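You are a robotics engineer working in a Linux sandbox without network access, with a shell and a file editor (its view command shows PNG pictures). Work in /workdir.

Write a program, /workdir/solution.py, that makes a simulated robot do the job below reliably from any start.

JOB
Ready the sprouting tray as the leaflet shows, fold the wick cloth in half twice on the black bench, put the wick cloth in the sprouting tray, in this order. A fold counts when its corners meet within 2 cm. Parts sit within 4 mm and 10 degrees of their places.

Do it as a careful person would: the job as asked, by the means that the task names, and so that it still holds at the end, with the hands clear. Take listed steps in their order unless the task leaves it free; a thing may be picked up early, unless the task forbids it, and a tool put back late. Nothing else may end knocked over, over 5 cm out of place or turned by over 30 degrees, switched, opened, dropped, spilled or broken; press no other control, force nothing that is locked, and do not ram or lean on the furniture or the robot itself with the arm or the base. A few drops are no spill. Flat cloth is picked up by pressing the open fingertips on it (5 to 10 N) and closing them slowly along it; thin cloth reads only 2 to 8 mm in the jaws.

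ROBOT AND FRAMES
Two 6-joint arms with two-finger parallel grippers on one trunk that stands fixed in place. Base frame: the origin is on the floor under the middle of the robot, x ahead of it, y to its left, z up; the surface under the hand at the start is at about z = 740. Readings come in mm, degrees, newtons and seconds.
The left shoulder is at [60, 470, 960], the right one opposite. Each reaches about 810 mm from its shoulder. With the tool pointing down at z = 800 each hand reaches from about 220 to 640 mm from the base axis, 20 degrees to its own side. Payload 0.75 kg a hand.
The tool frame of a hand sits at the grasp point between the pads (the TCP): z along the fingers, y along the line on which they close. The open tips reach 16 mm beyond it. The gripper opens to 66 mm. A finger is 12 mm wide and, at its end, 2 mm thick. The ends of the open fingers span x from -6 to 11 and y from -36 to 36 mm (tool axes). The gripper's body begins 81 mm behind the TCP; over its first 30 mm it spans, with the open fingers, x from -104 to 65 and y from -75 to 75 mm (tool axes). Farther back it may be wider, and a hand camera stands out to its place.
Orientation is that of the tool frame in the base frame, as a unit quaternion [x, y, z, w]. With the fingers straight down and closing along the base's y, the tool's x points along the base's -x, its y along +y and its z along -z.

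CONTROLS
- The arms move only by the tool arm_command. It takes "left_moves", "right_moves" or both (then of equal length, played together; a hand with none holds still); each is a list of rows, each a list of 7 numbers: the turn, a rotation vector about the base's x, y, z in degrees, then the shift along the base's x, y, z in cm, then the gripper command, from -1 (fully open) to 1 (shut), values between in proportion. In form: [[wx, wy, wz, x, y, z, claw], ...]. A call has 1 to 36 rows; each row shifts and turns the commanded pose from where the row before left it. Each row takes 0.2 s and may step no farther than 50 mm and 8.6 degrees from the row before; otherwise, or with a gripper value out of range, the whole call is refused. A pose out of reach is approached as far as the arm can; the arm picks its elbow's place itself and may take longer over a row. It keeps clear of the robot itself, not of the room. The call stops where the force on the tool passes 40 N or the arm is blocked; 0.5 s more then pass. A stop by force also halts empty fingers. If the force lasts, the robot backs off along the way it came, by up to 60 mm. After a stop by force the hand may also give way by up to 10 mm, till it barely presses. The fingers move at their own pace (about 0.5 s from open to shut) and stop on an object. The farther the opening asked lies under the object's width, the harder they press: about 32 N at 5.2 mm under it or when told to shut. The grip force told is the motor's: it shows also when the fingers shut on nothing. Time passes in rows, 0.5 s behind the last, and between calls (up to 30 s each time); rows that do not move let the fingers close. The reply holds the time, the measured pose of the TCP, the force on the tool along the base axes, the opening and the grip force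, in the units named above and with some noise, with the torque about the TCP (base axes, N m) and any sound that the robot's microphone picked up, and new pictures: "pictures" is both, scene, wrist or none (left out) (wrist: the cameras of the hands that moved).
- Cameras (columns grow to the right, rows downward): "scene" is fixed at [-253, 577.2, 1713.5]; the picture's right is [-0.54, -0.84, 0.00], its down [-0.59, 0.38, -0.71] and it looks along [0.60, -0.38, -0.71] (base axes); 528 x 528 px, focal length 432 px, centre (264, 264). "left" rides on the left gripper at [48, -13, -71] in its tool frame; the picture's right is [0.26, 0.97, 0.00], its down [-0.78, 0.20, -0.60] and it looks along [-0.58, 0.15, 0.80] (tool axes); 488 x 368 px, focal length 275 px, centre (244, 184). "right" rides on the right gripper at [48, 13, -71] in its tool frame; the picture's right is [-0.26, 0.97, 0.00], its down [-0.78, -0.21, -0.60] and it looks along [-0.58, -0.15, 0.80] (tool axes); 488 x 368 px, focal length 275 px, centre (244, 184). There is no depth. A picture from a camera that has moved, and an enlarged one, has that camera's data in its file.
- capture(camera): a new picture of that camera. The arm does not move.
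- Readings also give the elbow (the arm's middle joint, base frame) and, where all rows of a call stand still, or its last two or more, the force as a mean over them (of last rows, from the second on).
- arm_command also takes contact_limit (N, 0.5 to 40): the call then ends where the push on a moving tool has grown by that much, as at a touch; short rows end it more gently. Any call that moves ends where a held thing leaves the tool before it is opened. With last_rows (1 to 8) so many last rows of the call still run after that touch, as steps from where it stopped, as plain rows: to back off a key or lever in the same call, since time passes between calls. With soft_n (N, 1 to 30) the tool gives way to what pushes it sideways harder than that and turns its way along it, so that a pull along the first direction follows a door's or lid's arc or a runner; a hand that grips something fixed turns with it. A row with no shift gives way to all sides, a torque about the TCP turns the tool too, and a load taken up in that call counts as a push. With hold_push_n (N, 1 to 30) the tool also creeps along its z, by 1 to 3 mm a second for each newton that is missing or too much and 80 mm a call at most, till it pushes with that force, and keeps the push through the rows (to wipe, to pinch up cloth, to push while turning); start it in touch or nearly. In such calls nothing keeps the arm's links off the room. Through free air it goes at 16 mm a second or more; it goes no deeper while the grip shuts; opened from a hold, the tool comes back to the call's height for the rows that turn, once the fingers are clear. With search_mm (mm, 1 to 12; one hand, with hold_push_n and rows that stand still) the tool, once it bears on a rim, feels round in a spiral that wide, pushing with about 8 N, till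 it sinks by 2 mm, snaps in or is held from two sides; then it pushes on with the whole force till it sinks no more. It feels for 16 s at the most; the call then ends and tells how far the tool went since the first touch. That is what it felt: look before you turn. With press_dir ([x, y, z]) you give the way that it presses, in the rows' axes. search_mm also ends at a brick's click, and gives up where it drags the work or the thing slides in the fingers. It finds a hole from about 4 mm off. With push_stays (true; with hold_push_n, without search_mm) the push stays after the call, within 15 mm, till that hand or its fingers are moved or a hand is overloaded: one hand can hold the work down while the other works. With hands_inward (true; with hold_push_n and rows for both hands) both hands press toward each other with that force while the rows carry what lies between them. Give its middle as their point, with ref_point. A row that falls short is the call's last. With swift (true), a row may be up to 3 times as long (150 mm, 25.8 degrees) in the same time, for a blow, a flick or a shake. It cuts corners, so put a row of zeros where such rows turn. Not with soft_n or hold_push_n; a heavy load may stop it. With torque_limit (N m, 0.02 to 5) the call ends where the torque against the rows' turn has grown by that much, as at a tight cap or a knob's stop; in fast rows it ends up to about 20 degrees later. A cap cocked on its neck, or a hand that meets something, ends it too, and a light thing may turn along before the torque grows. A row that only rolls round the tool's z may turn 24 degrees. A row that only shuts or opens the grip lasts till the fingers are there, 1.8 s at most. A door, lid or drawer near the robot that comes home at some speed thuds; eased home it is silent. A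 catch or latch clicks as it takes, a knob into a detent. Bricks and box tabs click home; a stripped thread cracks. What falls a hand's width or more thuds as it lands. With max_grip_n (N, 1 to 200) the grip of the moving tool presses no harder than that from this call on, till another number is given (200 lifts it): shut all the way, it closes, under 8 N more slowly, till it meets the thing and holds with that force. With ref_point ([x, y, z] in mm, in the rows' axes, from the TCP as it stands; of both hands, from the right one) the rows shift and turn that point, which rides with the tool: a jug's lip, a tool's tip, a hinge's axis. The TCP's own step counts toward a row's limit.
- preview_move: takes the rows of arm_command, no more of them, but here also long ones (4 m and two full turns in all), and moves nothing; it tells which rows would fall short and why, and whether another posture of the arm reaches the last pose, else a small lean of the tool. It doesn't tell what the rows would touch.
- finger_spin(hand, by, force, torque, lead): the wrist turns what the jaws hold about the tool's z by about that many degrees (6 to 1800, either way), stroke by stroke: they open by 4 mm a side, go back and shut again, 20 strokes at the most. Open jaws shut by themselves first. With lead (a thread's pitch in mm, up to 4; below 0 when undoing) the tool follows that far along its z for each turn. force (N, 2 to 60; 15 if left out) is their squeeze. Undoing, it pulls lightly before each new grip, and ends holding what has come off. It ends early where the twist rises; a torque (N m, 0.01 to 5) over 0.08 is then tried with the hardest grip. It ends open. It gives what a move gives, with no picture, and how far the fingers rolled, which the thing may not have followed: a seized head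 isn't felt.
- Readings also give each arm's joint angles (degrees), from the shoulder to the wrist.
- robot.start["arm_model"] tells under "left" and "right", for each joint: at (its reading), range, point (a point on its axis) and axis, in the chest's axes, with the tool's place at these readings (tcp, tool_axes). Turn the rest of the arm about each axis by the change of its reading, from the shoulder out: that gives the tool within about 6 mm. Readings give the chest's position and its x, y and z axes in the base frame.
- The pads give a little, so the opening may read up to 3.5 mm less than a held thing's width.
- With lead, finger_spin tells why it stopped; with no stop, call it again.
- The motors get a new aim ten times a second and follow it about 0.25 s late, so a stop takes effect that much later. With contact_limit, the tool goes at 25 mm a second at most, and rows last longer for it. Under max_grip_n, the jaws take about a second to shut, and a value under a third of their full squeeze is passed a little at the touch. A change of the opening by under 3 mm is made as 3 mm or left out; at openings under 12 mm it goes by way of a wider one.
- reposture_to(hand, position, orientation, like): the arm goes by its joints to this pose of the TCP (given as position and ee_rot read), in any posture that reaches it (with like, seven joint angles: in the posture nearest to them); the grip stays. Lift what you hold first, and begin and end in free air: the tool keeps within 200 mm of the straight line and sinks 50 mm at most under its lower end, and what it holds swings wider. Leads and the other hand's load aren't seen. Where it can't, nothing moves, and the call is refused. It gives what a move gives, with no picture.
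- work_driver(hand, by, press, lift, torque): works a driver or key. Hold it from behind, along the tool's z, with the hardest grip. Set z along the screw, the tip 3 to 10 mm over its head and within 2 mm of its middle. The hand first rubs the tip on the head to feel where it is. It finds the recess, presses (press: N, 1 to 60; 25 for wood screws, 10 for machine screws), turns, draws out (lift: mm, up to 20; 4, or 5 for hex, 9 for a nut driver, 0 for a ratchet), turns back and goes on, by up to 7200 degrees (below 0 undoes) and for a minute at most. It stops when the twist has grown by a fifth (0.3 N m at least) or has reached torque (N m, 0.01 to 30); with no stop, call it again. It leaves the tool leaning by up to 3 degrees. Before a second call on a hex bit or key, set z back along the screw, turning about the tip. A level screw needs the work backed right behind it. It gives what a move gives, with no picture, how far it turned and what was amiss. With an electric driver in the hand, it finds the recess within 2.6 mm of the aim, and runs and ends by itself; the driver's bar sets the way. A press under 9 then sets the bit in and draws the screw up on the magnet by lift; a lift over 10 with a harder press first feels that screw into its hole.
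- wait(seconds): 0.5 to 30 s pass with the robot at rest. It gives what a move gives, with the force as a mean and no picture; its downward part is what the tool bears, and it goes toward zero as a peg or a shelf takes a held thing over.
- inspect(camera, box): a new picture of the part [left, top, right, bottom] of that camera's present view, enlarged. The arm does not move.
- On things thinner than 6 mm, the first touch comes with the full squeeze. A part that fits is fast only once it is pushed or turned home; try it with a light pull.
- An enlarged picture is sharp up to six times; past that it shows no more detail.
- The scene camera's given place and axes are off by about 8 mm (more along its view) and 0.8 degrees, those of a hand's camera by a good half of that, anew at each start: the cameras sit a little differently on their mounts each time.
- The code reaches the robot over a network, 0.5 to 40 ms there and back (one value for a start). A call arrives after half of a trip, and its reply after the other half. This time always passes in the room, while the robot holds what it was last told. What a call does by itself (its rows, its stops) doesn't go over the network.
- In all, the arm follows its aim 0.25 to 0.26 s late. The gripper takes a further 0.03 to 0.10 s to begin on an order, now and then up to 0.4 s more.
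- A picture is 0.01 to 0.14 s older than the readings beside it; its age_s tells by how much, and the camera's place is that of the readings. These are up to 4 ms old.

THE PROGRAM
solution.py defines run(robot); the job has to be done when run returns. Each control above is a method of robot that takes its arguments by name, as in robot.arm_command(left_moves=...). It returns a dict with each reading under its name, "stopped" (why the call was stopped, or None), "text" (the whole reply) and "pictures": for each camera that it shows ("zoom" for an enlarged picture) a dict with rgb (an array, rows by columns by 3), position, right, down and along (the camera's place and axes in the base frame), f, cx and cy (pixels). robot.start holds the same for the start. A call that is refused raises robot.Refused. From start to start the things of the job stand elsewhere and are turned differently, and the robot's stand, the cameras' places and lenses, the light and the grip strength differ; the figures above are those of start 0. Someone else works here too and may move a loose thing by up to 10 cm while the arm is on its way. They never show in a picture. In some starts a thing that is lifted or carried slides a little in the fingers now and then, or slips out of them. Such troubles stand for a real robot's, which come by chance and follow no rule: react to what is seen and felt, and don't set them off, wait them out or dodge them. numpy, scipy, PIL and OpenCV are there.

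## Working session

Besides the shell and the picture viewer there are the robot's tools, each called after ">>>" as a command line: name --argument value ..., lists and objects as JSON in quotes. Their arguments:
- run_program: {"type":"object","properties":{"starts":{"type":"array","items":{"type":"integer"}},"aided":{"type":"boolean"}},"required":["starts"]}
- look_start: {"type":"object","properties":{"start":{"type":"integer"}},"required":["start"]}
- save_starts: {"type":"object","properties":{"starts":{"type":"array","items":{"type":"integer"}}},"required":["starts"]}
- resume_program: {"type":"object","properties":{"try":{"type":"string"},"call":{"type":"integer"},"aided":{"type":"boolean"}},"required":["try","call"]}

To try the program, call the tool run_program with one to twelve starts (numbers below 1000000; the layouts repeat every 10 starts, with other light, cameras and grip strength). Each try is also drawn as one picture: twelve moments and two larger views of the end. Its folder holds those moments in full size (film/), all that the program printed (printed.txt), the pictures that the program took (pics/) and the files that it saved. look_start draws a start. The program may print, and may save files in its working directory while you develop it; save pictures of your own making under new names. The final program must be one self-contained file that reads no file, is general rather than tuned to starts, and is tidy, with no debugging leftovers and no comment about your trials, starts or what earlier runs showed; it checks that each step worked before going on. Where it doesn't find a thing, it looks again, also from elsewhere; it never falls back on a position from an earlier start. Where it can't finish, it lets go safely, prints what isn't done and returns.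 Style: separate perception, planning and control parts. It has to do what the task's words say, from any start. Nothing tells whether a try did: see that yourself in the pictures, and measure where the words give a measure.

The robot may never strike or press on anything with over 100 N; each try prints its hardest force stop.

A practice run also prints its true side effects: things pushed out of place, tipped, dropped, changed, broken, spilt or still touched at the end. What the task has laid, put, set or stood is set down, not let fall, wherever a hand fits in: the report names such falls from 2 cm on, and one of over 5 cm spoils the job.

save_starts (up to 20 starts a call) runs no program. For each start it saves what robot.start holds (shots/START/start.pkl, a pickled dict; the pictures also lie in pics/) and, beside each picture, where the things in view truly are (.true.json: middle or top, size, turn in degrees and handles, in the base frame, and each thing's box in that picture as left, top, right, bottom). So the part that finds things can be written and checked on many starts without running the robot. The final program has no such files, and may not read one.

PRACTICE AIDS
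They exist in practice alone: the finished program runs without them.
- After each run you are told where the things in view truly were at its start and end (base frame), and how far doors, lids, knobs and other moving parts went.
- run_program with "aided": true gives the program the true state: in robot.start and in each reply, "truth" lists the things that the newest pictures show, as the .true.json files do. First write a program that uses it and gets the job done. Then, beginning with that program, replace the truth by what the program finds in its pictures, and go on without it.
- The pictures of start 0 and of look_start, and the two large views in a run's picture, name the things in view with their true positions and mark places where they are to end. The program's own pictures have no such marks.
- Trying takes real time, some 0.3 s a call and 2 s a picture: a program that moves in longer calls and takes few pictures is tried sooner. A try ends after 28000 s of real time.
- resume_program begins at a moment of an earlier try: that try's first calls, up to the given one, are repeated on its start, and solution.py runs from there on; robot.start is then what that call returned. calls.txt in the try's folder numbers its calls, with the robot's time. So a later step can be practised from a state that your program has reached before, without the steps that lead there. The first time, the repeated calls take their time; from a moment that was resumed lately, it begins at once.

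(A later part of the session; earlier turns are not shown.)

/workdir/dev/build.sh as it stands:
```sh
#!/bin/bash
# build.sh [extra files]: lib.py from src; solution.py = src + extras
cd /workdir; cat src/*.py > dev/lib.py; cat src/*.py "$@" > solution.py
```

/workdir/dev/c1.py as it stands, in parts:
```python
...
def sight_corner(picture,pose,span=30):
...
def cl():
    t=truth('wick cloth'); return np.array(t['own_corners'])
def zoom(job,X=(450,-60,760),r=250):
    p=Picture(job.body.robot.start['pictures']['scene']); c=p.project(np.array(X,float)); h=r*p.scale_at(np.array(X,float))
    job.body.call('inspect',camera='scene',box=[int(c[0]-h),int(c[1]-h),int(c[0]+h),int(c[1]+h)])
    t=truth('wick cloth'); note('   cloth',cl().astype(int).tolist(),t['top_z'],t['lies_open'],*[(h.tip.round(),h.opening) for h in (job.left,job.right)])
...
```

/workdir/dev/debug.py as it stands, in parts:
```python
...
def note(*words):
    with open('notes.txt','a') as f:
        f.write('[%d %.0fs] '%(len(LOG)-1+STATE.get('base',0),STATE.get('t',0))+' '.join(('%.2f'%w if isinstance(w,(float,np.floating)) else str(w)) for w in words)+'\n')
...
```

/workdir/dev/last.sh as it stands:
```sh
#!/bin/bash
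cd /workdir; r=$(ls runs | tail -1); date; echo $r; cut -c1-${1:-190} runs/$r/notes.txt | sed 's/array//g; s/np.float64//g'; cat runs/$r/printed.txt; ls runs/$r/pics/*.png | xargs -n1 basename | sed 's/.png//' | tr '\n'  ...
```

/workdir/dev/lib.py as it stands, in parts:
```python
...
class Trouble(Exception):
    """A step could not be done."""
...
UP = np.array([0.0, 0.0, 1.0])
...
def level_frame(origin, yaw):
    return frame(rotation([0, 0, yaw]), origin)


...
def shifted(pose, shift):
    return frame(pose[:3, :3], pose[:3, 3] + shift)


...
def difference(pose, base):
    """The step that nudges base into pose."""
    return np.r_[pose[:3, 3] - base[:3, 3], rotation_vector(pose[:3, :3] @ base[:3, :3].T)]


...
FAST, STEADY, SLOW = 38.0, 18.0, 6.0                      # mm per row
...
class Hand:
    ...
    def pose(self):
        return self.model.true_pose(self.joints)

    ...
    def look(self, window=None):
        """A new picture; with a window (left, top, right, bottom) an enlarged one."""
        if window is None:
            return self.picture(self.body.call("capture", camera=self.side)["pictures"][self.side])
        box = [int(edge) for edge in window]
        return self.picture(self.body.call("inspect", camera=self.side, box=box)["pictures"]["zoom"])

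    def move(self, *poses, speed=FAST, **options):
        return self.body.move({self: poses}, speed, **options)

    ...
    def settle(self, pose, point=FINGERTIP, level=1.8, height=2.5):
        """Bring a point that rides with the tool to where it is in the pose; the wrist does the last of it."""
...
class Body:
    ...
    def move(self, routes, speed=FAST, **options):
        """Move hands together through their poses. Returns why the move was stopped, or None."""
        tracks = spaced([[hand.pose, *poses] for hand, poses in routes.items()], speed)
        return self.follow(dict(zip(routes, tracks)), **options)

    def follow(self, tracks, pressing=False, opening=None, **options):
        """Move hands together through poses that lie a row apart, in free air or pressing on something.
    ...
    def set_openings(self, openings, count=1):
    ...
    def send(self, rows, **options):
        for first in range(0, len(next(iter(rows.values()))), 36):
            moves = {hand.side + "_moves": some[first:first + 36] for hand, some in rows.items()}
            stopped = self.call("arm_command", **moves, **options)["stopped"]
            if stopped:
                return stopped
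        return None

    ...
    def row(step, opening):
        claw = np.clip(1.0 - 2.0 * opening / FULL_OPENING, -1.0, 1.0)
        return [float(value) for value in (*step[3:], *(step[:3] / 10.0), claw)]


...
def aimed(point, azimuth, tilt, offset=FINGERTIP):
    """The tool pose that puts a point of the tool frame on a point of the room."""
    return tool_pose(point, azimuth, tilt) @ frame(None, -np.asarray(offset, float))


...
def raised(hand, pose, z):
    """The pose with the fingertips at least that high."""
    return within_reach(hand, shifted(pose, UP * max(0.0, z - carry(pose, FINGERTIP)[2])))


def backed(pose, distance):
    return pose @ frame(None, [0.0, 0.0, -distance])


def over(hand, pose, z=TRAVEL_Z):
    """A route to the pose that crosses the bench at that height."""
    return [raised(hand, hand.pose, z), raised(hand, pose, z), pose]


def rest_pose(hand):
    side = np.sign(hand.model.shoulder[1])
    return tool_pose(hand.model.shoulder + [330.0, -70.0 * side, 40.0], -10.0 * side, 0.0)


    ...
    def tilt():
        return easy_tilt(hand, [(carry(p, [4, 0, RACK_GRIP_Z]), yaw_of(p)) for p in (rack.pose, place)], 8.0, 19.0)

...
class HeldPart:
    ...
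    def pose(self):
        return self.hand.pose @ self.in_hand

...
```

View /workdir/view/a.png

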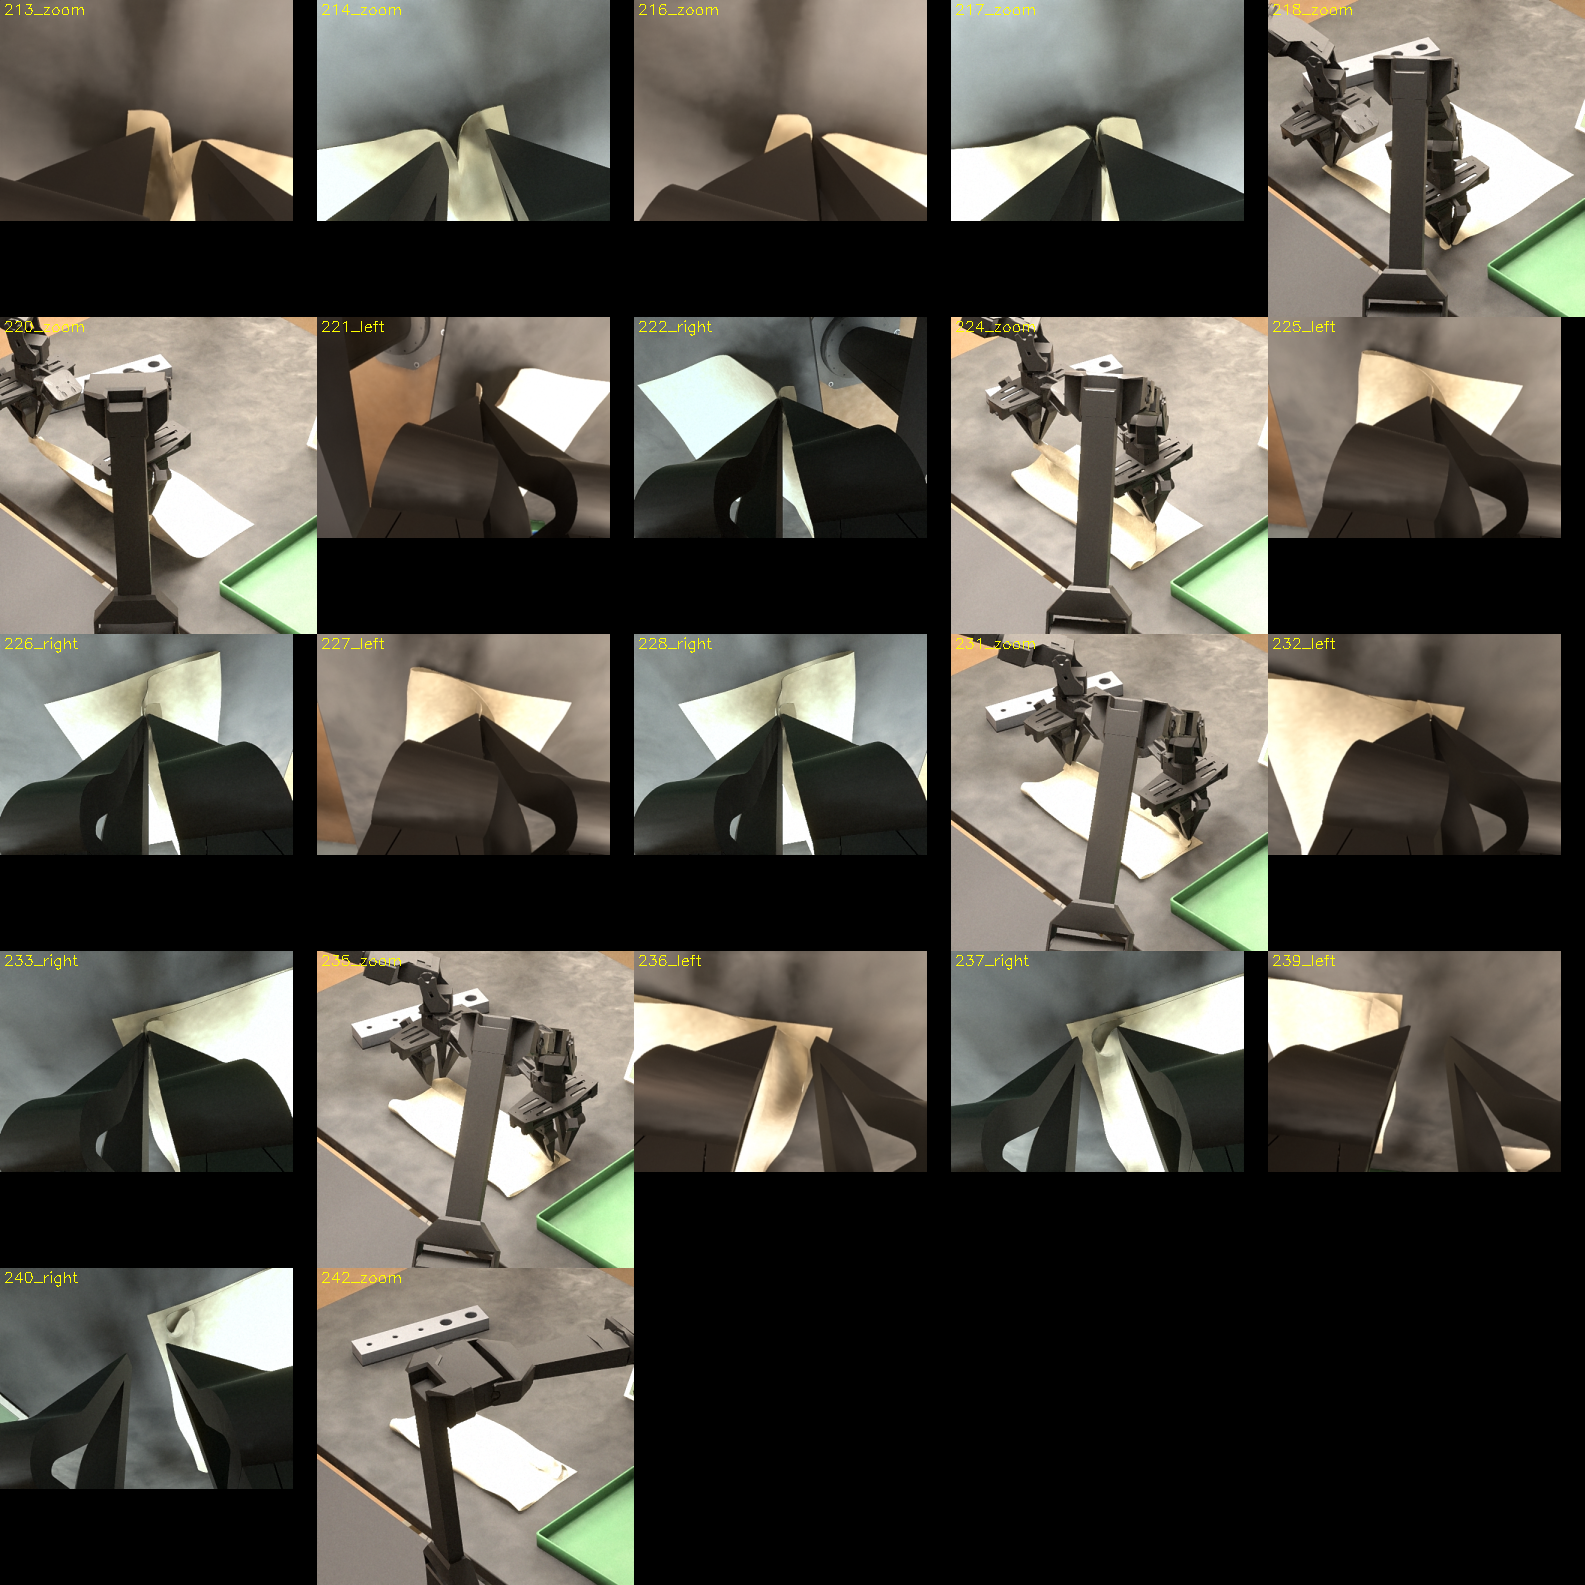

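```bash
cd /workdir && cat > dev/c2.py <<'E'

ZW=(120,20,368,206)
def pinch(body,G,push=8):
    body.move({h:[shifted(G[h],UP*12)] for h in G},speed=SLOW)
    for h in G: h.settle(shifted(G[h],UP*10),level=1.5,height=4)
    body.move({h:[G[h]] for h in G},speed=SLOW)
    for h in G: note('down',difference(h.pose,G[h]),h.force); h.load=-push
    body.follow({h:[h.pose]*2 for h in G},pressing=True)
    for h in G: note('pressed',difference(h.pose,G[h]),h.force)
    w0=next(iter(G)).aperture
    rows={h:[body.row(np.zeros(6),w) for w in list(np.linspace(w0,14,int((w0-14)/5)+2)[1:])+[0]] for h in G}
    body.send(rows)
    for h in G: h.aperture=0; h.look(ZW); note('closed',h.side,difference(h.pose,G[h]),h.opening,h.force); h.load=0
def away(job):
    job.body.move({h:[raised(h,h.pose,850),shifted(rest_pose(h),[-60,s*150,0])] for h,s in((job.left,1),(job.right,-1))}); zoom(job)
def fold1(job):
    b=job.body; L,R=job.left,job.right; zoom(job); c=cl(); w=W1
    near={L:c[0],R:c[1]}; far={L:c[3],R:c[2]}; sg={L:1,R:-1}; az={L:-90,R:90}; tilt={L:12,R:0}
    for h in near: h.aperture=w
    def grip(h):
        return aimed(np.r_[(near[h]+far[h])[:2]/2,742.5]+[0,-sg[h]*11,0],az[h],tilt[h])
    b.move({h:over(h,shifted(grip(h),[0,sg[h]*40,170])) for h in near})
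    for h in near:
        p=h.look()
        for d,y in((near,-45),(far,-135)):
            s=sight_corner(p,level_frame([*d[h][:2],742],y*sg[h])); note('corner',s.pose[:3,3],s.matched); d[h]=s.pose[:3,3]
    b.move({h:[shifted(grip(h),UP*30)] for h in near})
    pinch(b,{h:grip(h) for h in near}); zoom(job)
    if min(h.opening for h in near)<.8: raise Trouble('missed')
    A={h:h.tip for h in near}
    def at(h,x,z): return aimed([x,A[h][1]-15*min(1,z/100+(x<470)),742+z],az[h],tilt[h])
    for ts in ([(480,60),(495,150)],[(455,127),(400,75)],[(335,18),(300,8)]):
        b.move({h:[at(h,*t) for t in ts] for h in near},speed=STEADY); zoom(job)
        for h in near: h.look()
    b.set_openings({h:18 for h in near},1)
    b.move({h:[shifted(h.pose,[0,0,70])] for h in near},speed=SLOW*2)
    for h in near: h.look()
    away(job)
def fold2(job):
    b=job.body; L,R=job.left,job.right; c=cl(); w=W2
    xe=min(c[0][0]+c[1][0],c[2][0]+c[3][0])/2; ym=c[:,1].mean()
    for h in (L,R): h.aperture=w
    az={L:-25,R:0}; tilt={L:35,R:8}
    P={L:np.array([xe-150+22,ym,746]),R:np.array([xe-13,ym,744.5])}; G={h:aimed(P[h],az[h],tilt[h]) for h in P}
    b.move({h:over(h,shifted(G[h],UP*50)) for h in P})
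    for h in P: h.look()
    pinch(b,G); zoom(job)
    if min(h.opening for h in P)<.8: raise Trouble('missed')
    A={h:h.tip for h in P}
    def at(h,y,z):
        k=min(1,max(0,(ym-y)/100)); return aimed([A[h][0],y,742+z],az[h]-25*k*(h is L),tilt[h]+5*k)
    for ts in ([(ym+10,50)],[(ym+75,150)],[(ym+35,127),(ym-20,75)],[(ym-80,22),(ym-105,12)]):
        b.move({h:[at(h,*t) for t in ts] for h in P},speed=STEADY); zoom(job)
        for h in P: h.look()
    b.set_openings({h:22 for h in P},1)
    b.move({h:[backed(h.pose,70)] for h in P},speed=SLOW*2)
    for h in P: h.look()
    away(job)
E
cat > dev/cfg.py <<'E'
RESUME=('014_start3','return')
PLAN=['fold1','fold2']; W1=32; W2=44
E
dev/build.sh dev/debug.py dev/c1.py dev/c2.py dev/cfg.py
```

```text
(no output)
```

>>> resume_program --try "014_start3" --call 169 --aided true

```text
start 3: the program ran to its end; ended at 249 s after 13 calls; force stops 0; side effects: wick cloth is still touched; picture: runs/020_start3/film.png
truly, at the start (base frame, mm): sprouting tray middle [488.0, -394.0, 753.0], turned -87.0 degrees; drip feeder middle [664.0, 218.0, 789.0], turned -105.0 degrees; dial thermometer middle [479.0, 269.0, 769.0], turned -105.0 degrees; name stake middle [571.0, 244.0, 774.0], turned -105.0 degrees; moisture meter middle [525.0, 256.0, 769.0], turned -105.0 degrees; drip feeder middle [618.0, 231.0, 789.0], turned -105.0 degrees; wick cloth middle [486.0, -56.0, 740.0], its own corners [[325.0, 97.0, 741.0], [333.0, -206.0, 741.0], [637.0, -203.0, 741.0], [629.0, 99.0, 741.0]], 100% lying open; black bench top [615.0, -95.0, 740.0], turned -90.0 degrees; sprouting tray top [466.0, -395.0, 744.0], turned -87.0 degrees
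truly, at the end (base frame, mm): sprouting tray middle [486.0, -394.0, 753.0], turned -87.0 degrees; drip feeder middle [591.0, -296.0, 789.0], turned -86.0 degrees; dial thermometer middle [593.0, -342.0, 769.0], turned -86.0 degrees; name stake middle [596.0, -388.0, 774.0], turned -87.0 degrees; moisture meter middle [598.0, -434.0, 769.0], turned -88.0 degrees; drip feeder middle [601.0, -479.0, 789.0], turned -87.0 degrees; wick cloth middle [492.0, -55.0, 741.0], its own corners [[342.0, 97.0, 741.0], [349.0, -206.0, 741.0], [648.0, -194.0, 741.0], [608.0, 106.0, 741.0]], 97% lying open; sprouting tray top [465.0, -395.0, 744.0], turned -87.0 degrees; socket block middle [570.0, 246.0, 753.0], turned -105.0 degrees; leaflet middle [820.0, -319.0, 873.0], turned -84.0 degrees
Traceback (most recent call last):
  File "solution.py", line 1326, in run
    steps[name]() if name in steps else globals()[name](job)
                                        ~~~~~~~~~~~~~~~^^^^^
  File "solution.py", line 1386, in fold1
    if min(h.opening for h in near)<.8: raise Trouble('missed')
                                        ^^^^^^^^^^^^^^^^^^^^^^^
<run_path>.Trouble: missed
```

```bash
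cd /workdir && dev/last.sh
```

```text
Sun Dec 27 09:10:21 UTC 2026
020_start3
[169 0s] == fold1
[170 0s]    cloth [[322, 93, 741], [333, -206, 741], [637, -202, 741], [626, 100, 741]] 743.00 1.00 (([537., 255., 865.]), 65.6) (([ 387., -398.,  999.]), 38.8)
[172 238s] corner [328.5  70.6 742. ] 20
[172 238s] corner [626.6 105.9 742. ] 32
[173 238s] corner [ 335.2 -203.   742. ] 32
[173 238s] corner [ 637.8 -198.4  742. ] 40
[177 245s] down [-0.7  1.5 -0.   0.  -0.1 -0.3] [ 0.8 -1.   5.3]
[177 245s] down [ 0.9  0.3  0.5  0.1 -0.4 -0.3] [-5.4 -4.8  2.8]
[178 246s] pressed [-1.   1.7 -0.2  0.6 -0.4 -0.9] [-5.   2.  12.5]
[178 246s] pressed [ 0.4  0.2 -1.2 -0.1 -0.3 -0.3] [ 1.5  0.8 12.5]
[180 249s] closed left [-1.1  1.  -0.1  0.6 -0.7 -1.4] 1.60 [-3.9  3.4 12.6]
[181 249s] closed right [ 0.4  0.7 -1.6  0.  -0.4 -0.2] 0.00 [ 1.4  1.8 12.6]
[182 249s]    cloth [[342, 97, 741], [349, -206, 741], [648, -194, 741], [608, 106, 741]] 756.00 0.97 (([477.,  78., 742.]), 1.6) (([ 487., -189.,  741.]), 0.0)
Traceback (most recent call last):
  File "solution.py", line 1326, in run
    steps[name]() if name in steps else globals()[name](job)
                                        ~~~~~~~~~~~~~~~^^^^^
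  File "solution.py", line 1386, in fold1
    if min(h.opening for h in near)<.8: raise Trouble('missed')
                                        ^^^^^^^^^^^^^^^^^^^^^^^
<run_path>.Trouble: missed

202_left 203_zoom 205_left 206_right 214_zoom 215_zoom 216_zoom 
```

```bash
cd /workdir && ls && ls src dev && wc -l src/*.py dev/*.py && cat dev/c1.py dev/c2.py dev/cfg.py dev/debug.py dev/build.sh dev/last.sh
```

```text
dev
pics
runs
shots
solution.py
src
start0
view
dev:
a1.py
a10.py
a11.py
a2.py
a3.py
a4.py
a5.py
a6.py
a7.py
a8.py
a9.py
base.py
build.sh
c1.py
c2.py
cam.py
cfg.py
cmd.py
cmd2.py
debug.py
dims.py
dims2.py
dims3.py
dims4.py
e1.py
e2.py
e3.py
e4.py
e5.py
e6.py
fit.py
kin.py
last.sh
lib.py
mont.py
t.py
t1.py
t2.py
util.py
x1.py

src:
00_geometry.py
10_model.py
20_vision.py
30_things.py
50_control.py
60_plan.py
70_parts.py
90_run.py
   107 src/00_geometry.py
   125 src/10_model.py
   328 src/20_vision.py
   192 src/30_things.py
   180 src/50_control.py
    62 src/60_plan.py
   233 src/70_parts.py
    40 src/90_run.py
    13 dev/a1.py
    20 dev/a10.py
    14 dev/a11.py
    14 dev/a2.py
    44 dev/a3.py
    32 dev/a4.py
    16 dev/a5.py
    68 dev/a6.py
    12 dev/a7.py
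    25 dev/a8.py
    13 dev/a9.py
    85 dev/base.py
    27 dev/c1.py
    58 dev/c2.py
    11 dev/cam.py
     2 dev/cfg.py
    12 dev/cmd.py
    12 dev/cmd2.py
    63 dev/debug.py
    24 dev/dims.py
    21 dev/dims2.py
     7 dev/dims3.py
    39 dev/dims4.py
    19 dev/e1.py
    23 dev/e2.py
    16 dev/e3.py
    25 dev/e4.py
    13 dev/e5.py
    11 dev/e6.py
    29 dev/fit.py
    31 dev/kin.py
  1267 dev/lib.py
    12 dev/mont.py
    11 dev/t.py
    10 dev/t1.py
    14 dev/t2.py
    44 dev/util.py
    14 dev/x1.py
  3438 total

def corner_edges(pose):
    along=np.arange(4,44,2.0)[:,None]
    a,b=pose[:3,:3]@heading(45),pose[:3,:3]@heading(-45)
    return np.vstack([pose[:3,3]+along*a,pose[:3,3]+along*b]),np.vstack([np.tile(-a,(len(along),1)),np.tile(b,(len(along),1))])
def sight_corner(picture,pose,span=30):
    light=cv2.GaussianBlur(colour_features(picture.rgb)[...,2],(0,0),1.0)
    shifts=grid(span*heading(0),span*heading(90),1.5); best=None
    for yaw in np.arange(-12,12.1,4):
        p=pose@level_frame([0,0,0],yaw); P,D=corner_edges(p); N=np.cross(UP,D)
        i,o=picture.project(P+2.5*N+shifts[:,None]),picture.project(P-2.5*N+shifts[:,None])
        s=(np.clip(picture.lookup(light,i)-picture.lookup(light,o),-.2,.25)*picture.shows(i)*picture.shows(o)).sum(1)
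        if best is None or s.max()>best[0]: best=(s.max(),shifted(p,shifts[s.argmax()]))
    def edges_at(p):
        P,D=corner_edges(p); px,n=image_normals(picture,P,D); sign=np.sign(((picture.project(P+np.cross(UP,D))-px)*n).sum(1))
        k=picture.shows(px); return P[k],D[k],(sign[:,None]*UP)[k]
    sc=picture.scale_at(pose[:3,3])
    return fit_pose(picture,edges_at,best[1],[5,5,.01,.01,.01,6],np.maximum(2,np.array([4,3,2])*sc))
def cl():
    t=truth('wick cloth'); return np.array(t['own_corners'])
def zoom(job,X=(450,-60,760),r=250):
    p=Picture(job.body.robot.start['pictures']['scene']); c=p.project(np.array(X,float)); h=r*p.scale_at(np.array(X,float))
    job.body.call('inspect',camera='scene',box=[int(c[0]-h),int(c[1]-h),int(c[0]+h),int(c[1]+h)])
    t=truth('wick cloth'); note('   cloth',cl().astype(int).tolist(),t['top_z'],t['lies_open'],*[(h.tip.round(),h.opening) for h in (job.left,job.right)])
def corner_at(hand,c,yaw,span=30):
    s=sight_corner(hand.look(),level_frame([c[0],c[1],742],yaw),span); note('corner',hand.side,s.pose[:3,3],yaw_of(s.pose),s.matched,s.share); return s.pose[:3,3]


ZW=(120,20,368,206)
def pinch(body,G,push=8):
    body.move({h:[shifted(G[h],UP*12)] for h in G},speed=SLOW)
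    for h in G: h.settle(shifted(G[h],UP*10),level=1.5,height=4)
    body.move({h:[G[h]] for h in G},speed=SLOW)
    for h in G: note('down',difference(h.pose,G[h]),h.force); h.load=-push
    body.follow({h:[h.pose]*2 for h in G},pressing=True)
    for h in G: note('pressed',difference(h.pose,G[h]),h.force)
    w0=next(iter(G)).aperture
    rows={h:[body.row(np.zeros(6),w) for w in list(np.linspace(w0,14,int((w0-14)/5)+2)[1:])+[0]] for h in G}
    body.send(rows)
    for h in G: h.aperture=0; h.look(ZW); note('closed',h.side,difference(h.pose,G[h]),h.opening,h.force); h.load=0
def away(job):
    job.body.move({h:[raised(h,h.pose,850),shifted(rest_pose(h),[-60,s*150,0])] for h,s in((job.left,1),(job.right,-1))}); zoom(job)
def fold1(job):
    b=job.body; L,R=job.left,job.right; zoom(job); c=cl(); w=W1
    near={L:c[0],R:c[1]}; far={L:c[3],R:c[2]}; sg={L:1,R:-1}; az={L:-90,R:90}; tilt={L:12,R:0}
    for h in near: h.aperture=w
    def grip(h):
        return aimed(np.r_[(near[h]+far[h])[:2]/2,742.5]+[0,-sg[h]*11,0],az[h],tilt[h])
    b.move({h:over(h,shifted(grip(h),[0,sg[h]*40,170])) for h in near})
    for h in near:
        p=h.look()
        for d,y in((near,-45),(far,-135)):
            s=sight_corner(p,level_frame([*d[h][:2],742],y*sg[h])); note('corner',s.pose[:3,3],s.matched); d[h]=s.pose[:3,3]
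    b.move({h:[shifted(grip(h),UP*30)] for h in near})
    pinch(b,{h:grip(h) for h in near}); zoom(job)
    if min(h.opening for h in near)<.8: raise Trouble('missed')
    A={h:h.tip for h in near}
    def at(h,x,z): return aimed([x,A[h][1]-15*min(1,z/100+(x<470)),742+z],az[h],tilt[h])
    for ts in ([(480,60),(495,150)],[(455,127),(400,75)],[(335,18),(300,8)]):
        b.move({h:[at(h,*t) for t in ts] for h in near},speed=STEADY); zoom(job)
        for h in near: h.look()
    b.set_openings({h:18 for h in near},1)
    b.move({h:[shifted(h.pose,[0,0,70])] for h in near},speed=SLOW*2)
    for h in near: h.look()
    away(job)
def fold2(job):
    b=job.body; L,R=job.left,job.right; c=cl(); w=W2
    xe=min(c[0][0]+c[1][0],c[2][0]+c[3][0])/2; ym=c[:,1].mean()
    for h in (L,R): h.aperture=w
    az={L:-25,R:0}; tilt={L:35,R:8}
    P={L:np.array([xe-150+22,ym,746]),R:np.array([xe-13,ym,744.5])}; G={h:aimed(P[h],az[h],tilt[h]) for h in P}
    b.move({h:over(h,shifted(G[h],UP*50)) for h in P})
    for h in P: h.look()
    pinch(b,G); zoom(job)
    if min(h.opening for h in P)<.8: raise Trouble('missed')
    A={h:h.tip for h in P}
    def at(h,y,z):
        k=min(1,max(0,(ym-y)/100)); return aimed([A[h][0],y,742+z],az[h]-25*k*(h is L),tilt[h]+5*k)
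    for ts in ([(ym+10,50)],[(ym+75,150)],[(ym+35,127),(ym-20,75)],[(ym-80,22),(ym-105,12)]):
        b.move({h:[at(h,*t) for t in ts] for h in P},speed=STEADY); zoom(job)
        for h in P: h.look()
    b.set_openings({h:22 for h in P},1)
    b.move({h:[backed(h.pose,70)] for h in P},speed=SLOW*2)
    for h in P: h.look()
    away(job)
RESUME=('014_start3','return')
PLAN=['fold1','fold2']; W1=32; W2=44


# ---- development harness
import pickle, traceback, io, sys, time
np.set_printoptions(precision=1, suppress=True, linewidth=200)
LOG=[]; STATE={}
def note(*words):
    with open('notes.txt','a') as f:
        f.write('[%d %.0fs] '%(len(LOG)-1+STATE.get('base',0),STATE.get('t',0))+' '.join(('%.2f'%w if isinstance(w,(float,np.floating)) else str(w)) for w in words)+'\n')
def truth(name):
    return STATE.get('truth',{}).get(name)
class Logged:
    def __init__(s,r):
        s._r=r; s.start=r.start; s.Refused=r.Refused; LOG.append(('start',{},r.start))
    def __getattr__(s,n):
        def f(**k):
            o=getattr(s._r,n)(**k); LOG.append((n,k,o)); STATE['t']=o.get('time_s',STATE.get('t',0))
            if o.get('stopped'): note('   stop:',o['stopped'][:110])
            for l in o['text'].split('\n'):
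                if 'sound' in l or 'heard' in l or 'short' in l: note('   text:',l[:160])
            for t in o.get('truth',[]): STATE.setdefault('truth',{})[t['name']+(' top' if 'top' in t else '')]=t
            return o
        return f
def _flat(x,memo):
    if id(x) in memo: return memo[id(x)]
    if isinstance(x,Logged): return None
    if type(x).__name__ in('Job','Body','Hand','ArmModel','Holder','Socket','Cloth'):
        d=memo[id(x)]={'__class__':type(x).__name__}
        d.update({k:_flat(v,memo) for k,v in vars(x).items() if k!='body' or type(x).__name__!='Holder'}); return d
    if isinstance(x,(list,tuple)): return [_flat(v,memo) for v in x]
    if isinstance(x,dict): return {k:_flat(v,memo) for k,v in x.items()}
    return x if isinstance(x,(np.ndarray,float,int,str,bool,np.generic)) else None
def _restore(x,d,seen):
    if id(x) in seen: return
    seen.add(id(x))
    for k,v in d.items():
        if k=='__class__' or v is None: continue
        cur=getattr(x,k,None)
        if isinstance(v,dict) and '__class__' in v:
            if cur is None: cur=globals()[v['__class__']].__new__(globals()[v['__class__']]); setattr(x,k,cur)
            _restore(cur,v,seen)
        elif k=='sockets':
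            for a,b in zip(cur,v): a.filled=b['filled']
        elif k=='hands':
            for n in v: _restore(cur[n],v[n],seen)
        else: setattr(x,k,v)
def run(robot):
    robot=Logged(robot)
    try:
        if RESUME:
            now=robot.start
            first,base,saved=pickle.load(open('/workdir/runs/%s/ck_%s.pkl'%RESUME,'rb'))
            robot.start=first; job=Job(robot); _restore(job,saved,set()); STATE['base']=base
            LOG[0]=('start',{},first)
        else: job=Job(robot); first=robot.start
        steps=dict(job.steps())
        for name in PLAN or list(steps):
            note('==',name)
            steps[name]() if name in steps else globals()[name](job)
            pickle.dump((first,len(LOG)-1+STATE.get('base',0),_flat(job,{})),open('ck_%s.pkl'%name,'wb'))
            note('== done',name,{h.side:h.model.errors for h in job.body.hands.values()} if name=='survey' else '')
    except Exception: print(traceback.format_exc()[-900:])
    finally: pickle.dump(LOG,open('log.pkl','wb'))
#!/bin/bash
# build.sh [extra files]: lib.py from src; solution.py = src + extras
cd /workdir; cat src/*.py > dev/lib.py; cat src/*.py "$@" > solution.py
#!/bin/bash
cd /workdir; r=$(ls runs | tail -1); date; echo $r; cut -c1-${1:-190} runs/$r/notes.txt | sed 's/array//g; s/np.float64//g'; cat runs/$r/printed.txt; ls runs/$r/pics/*.png | xargs -n1 basename | sed 's/.png//' | tr '\n' ' '
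```

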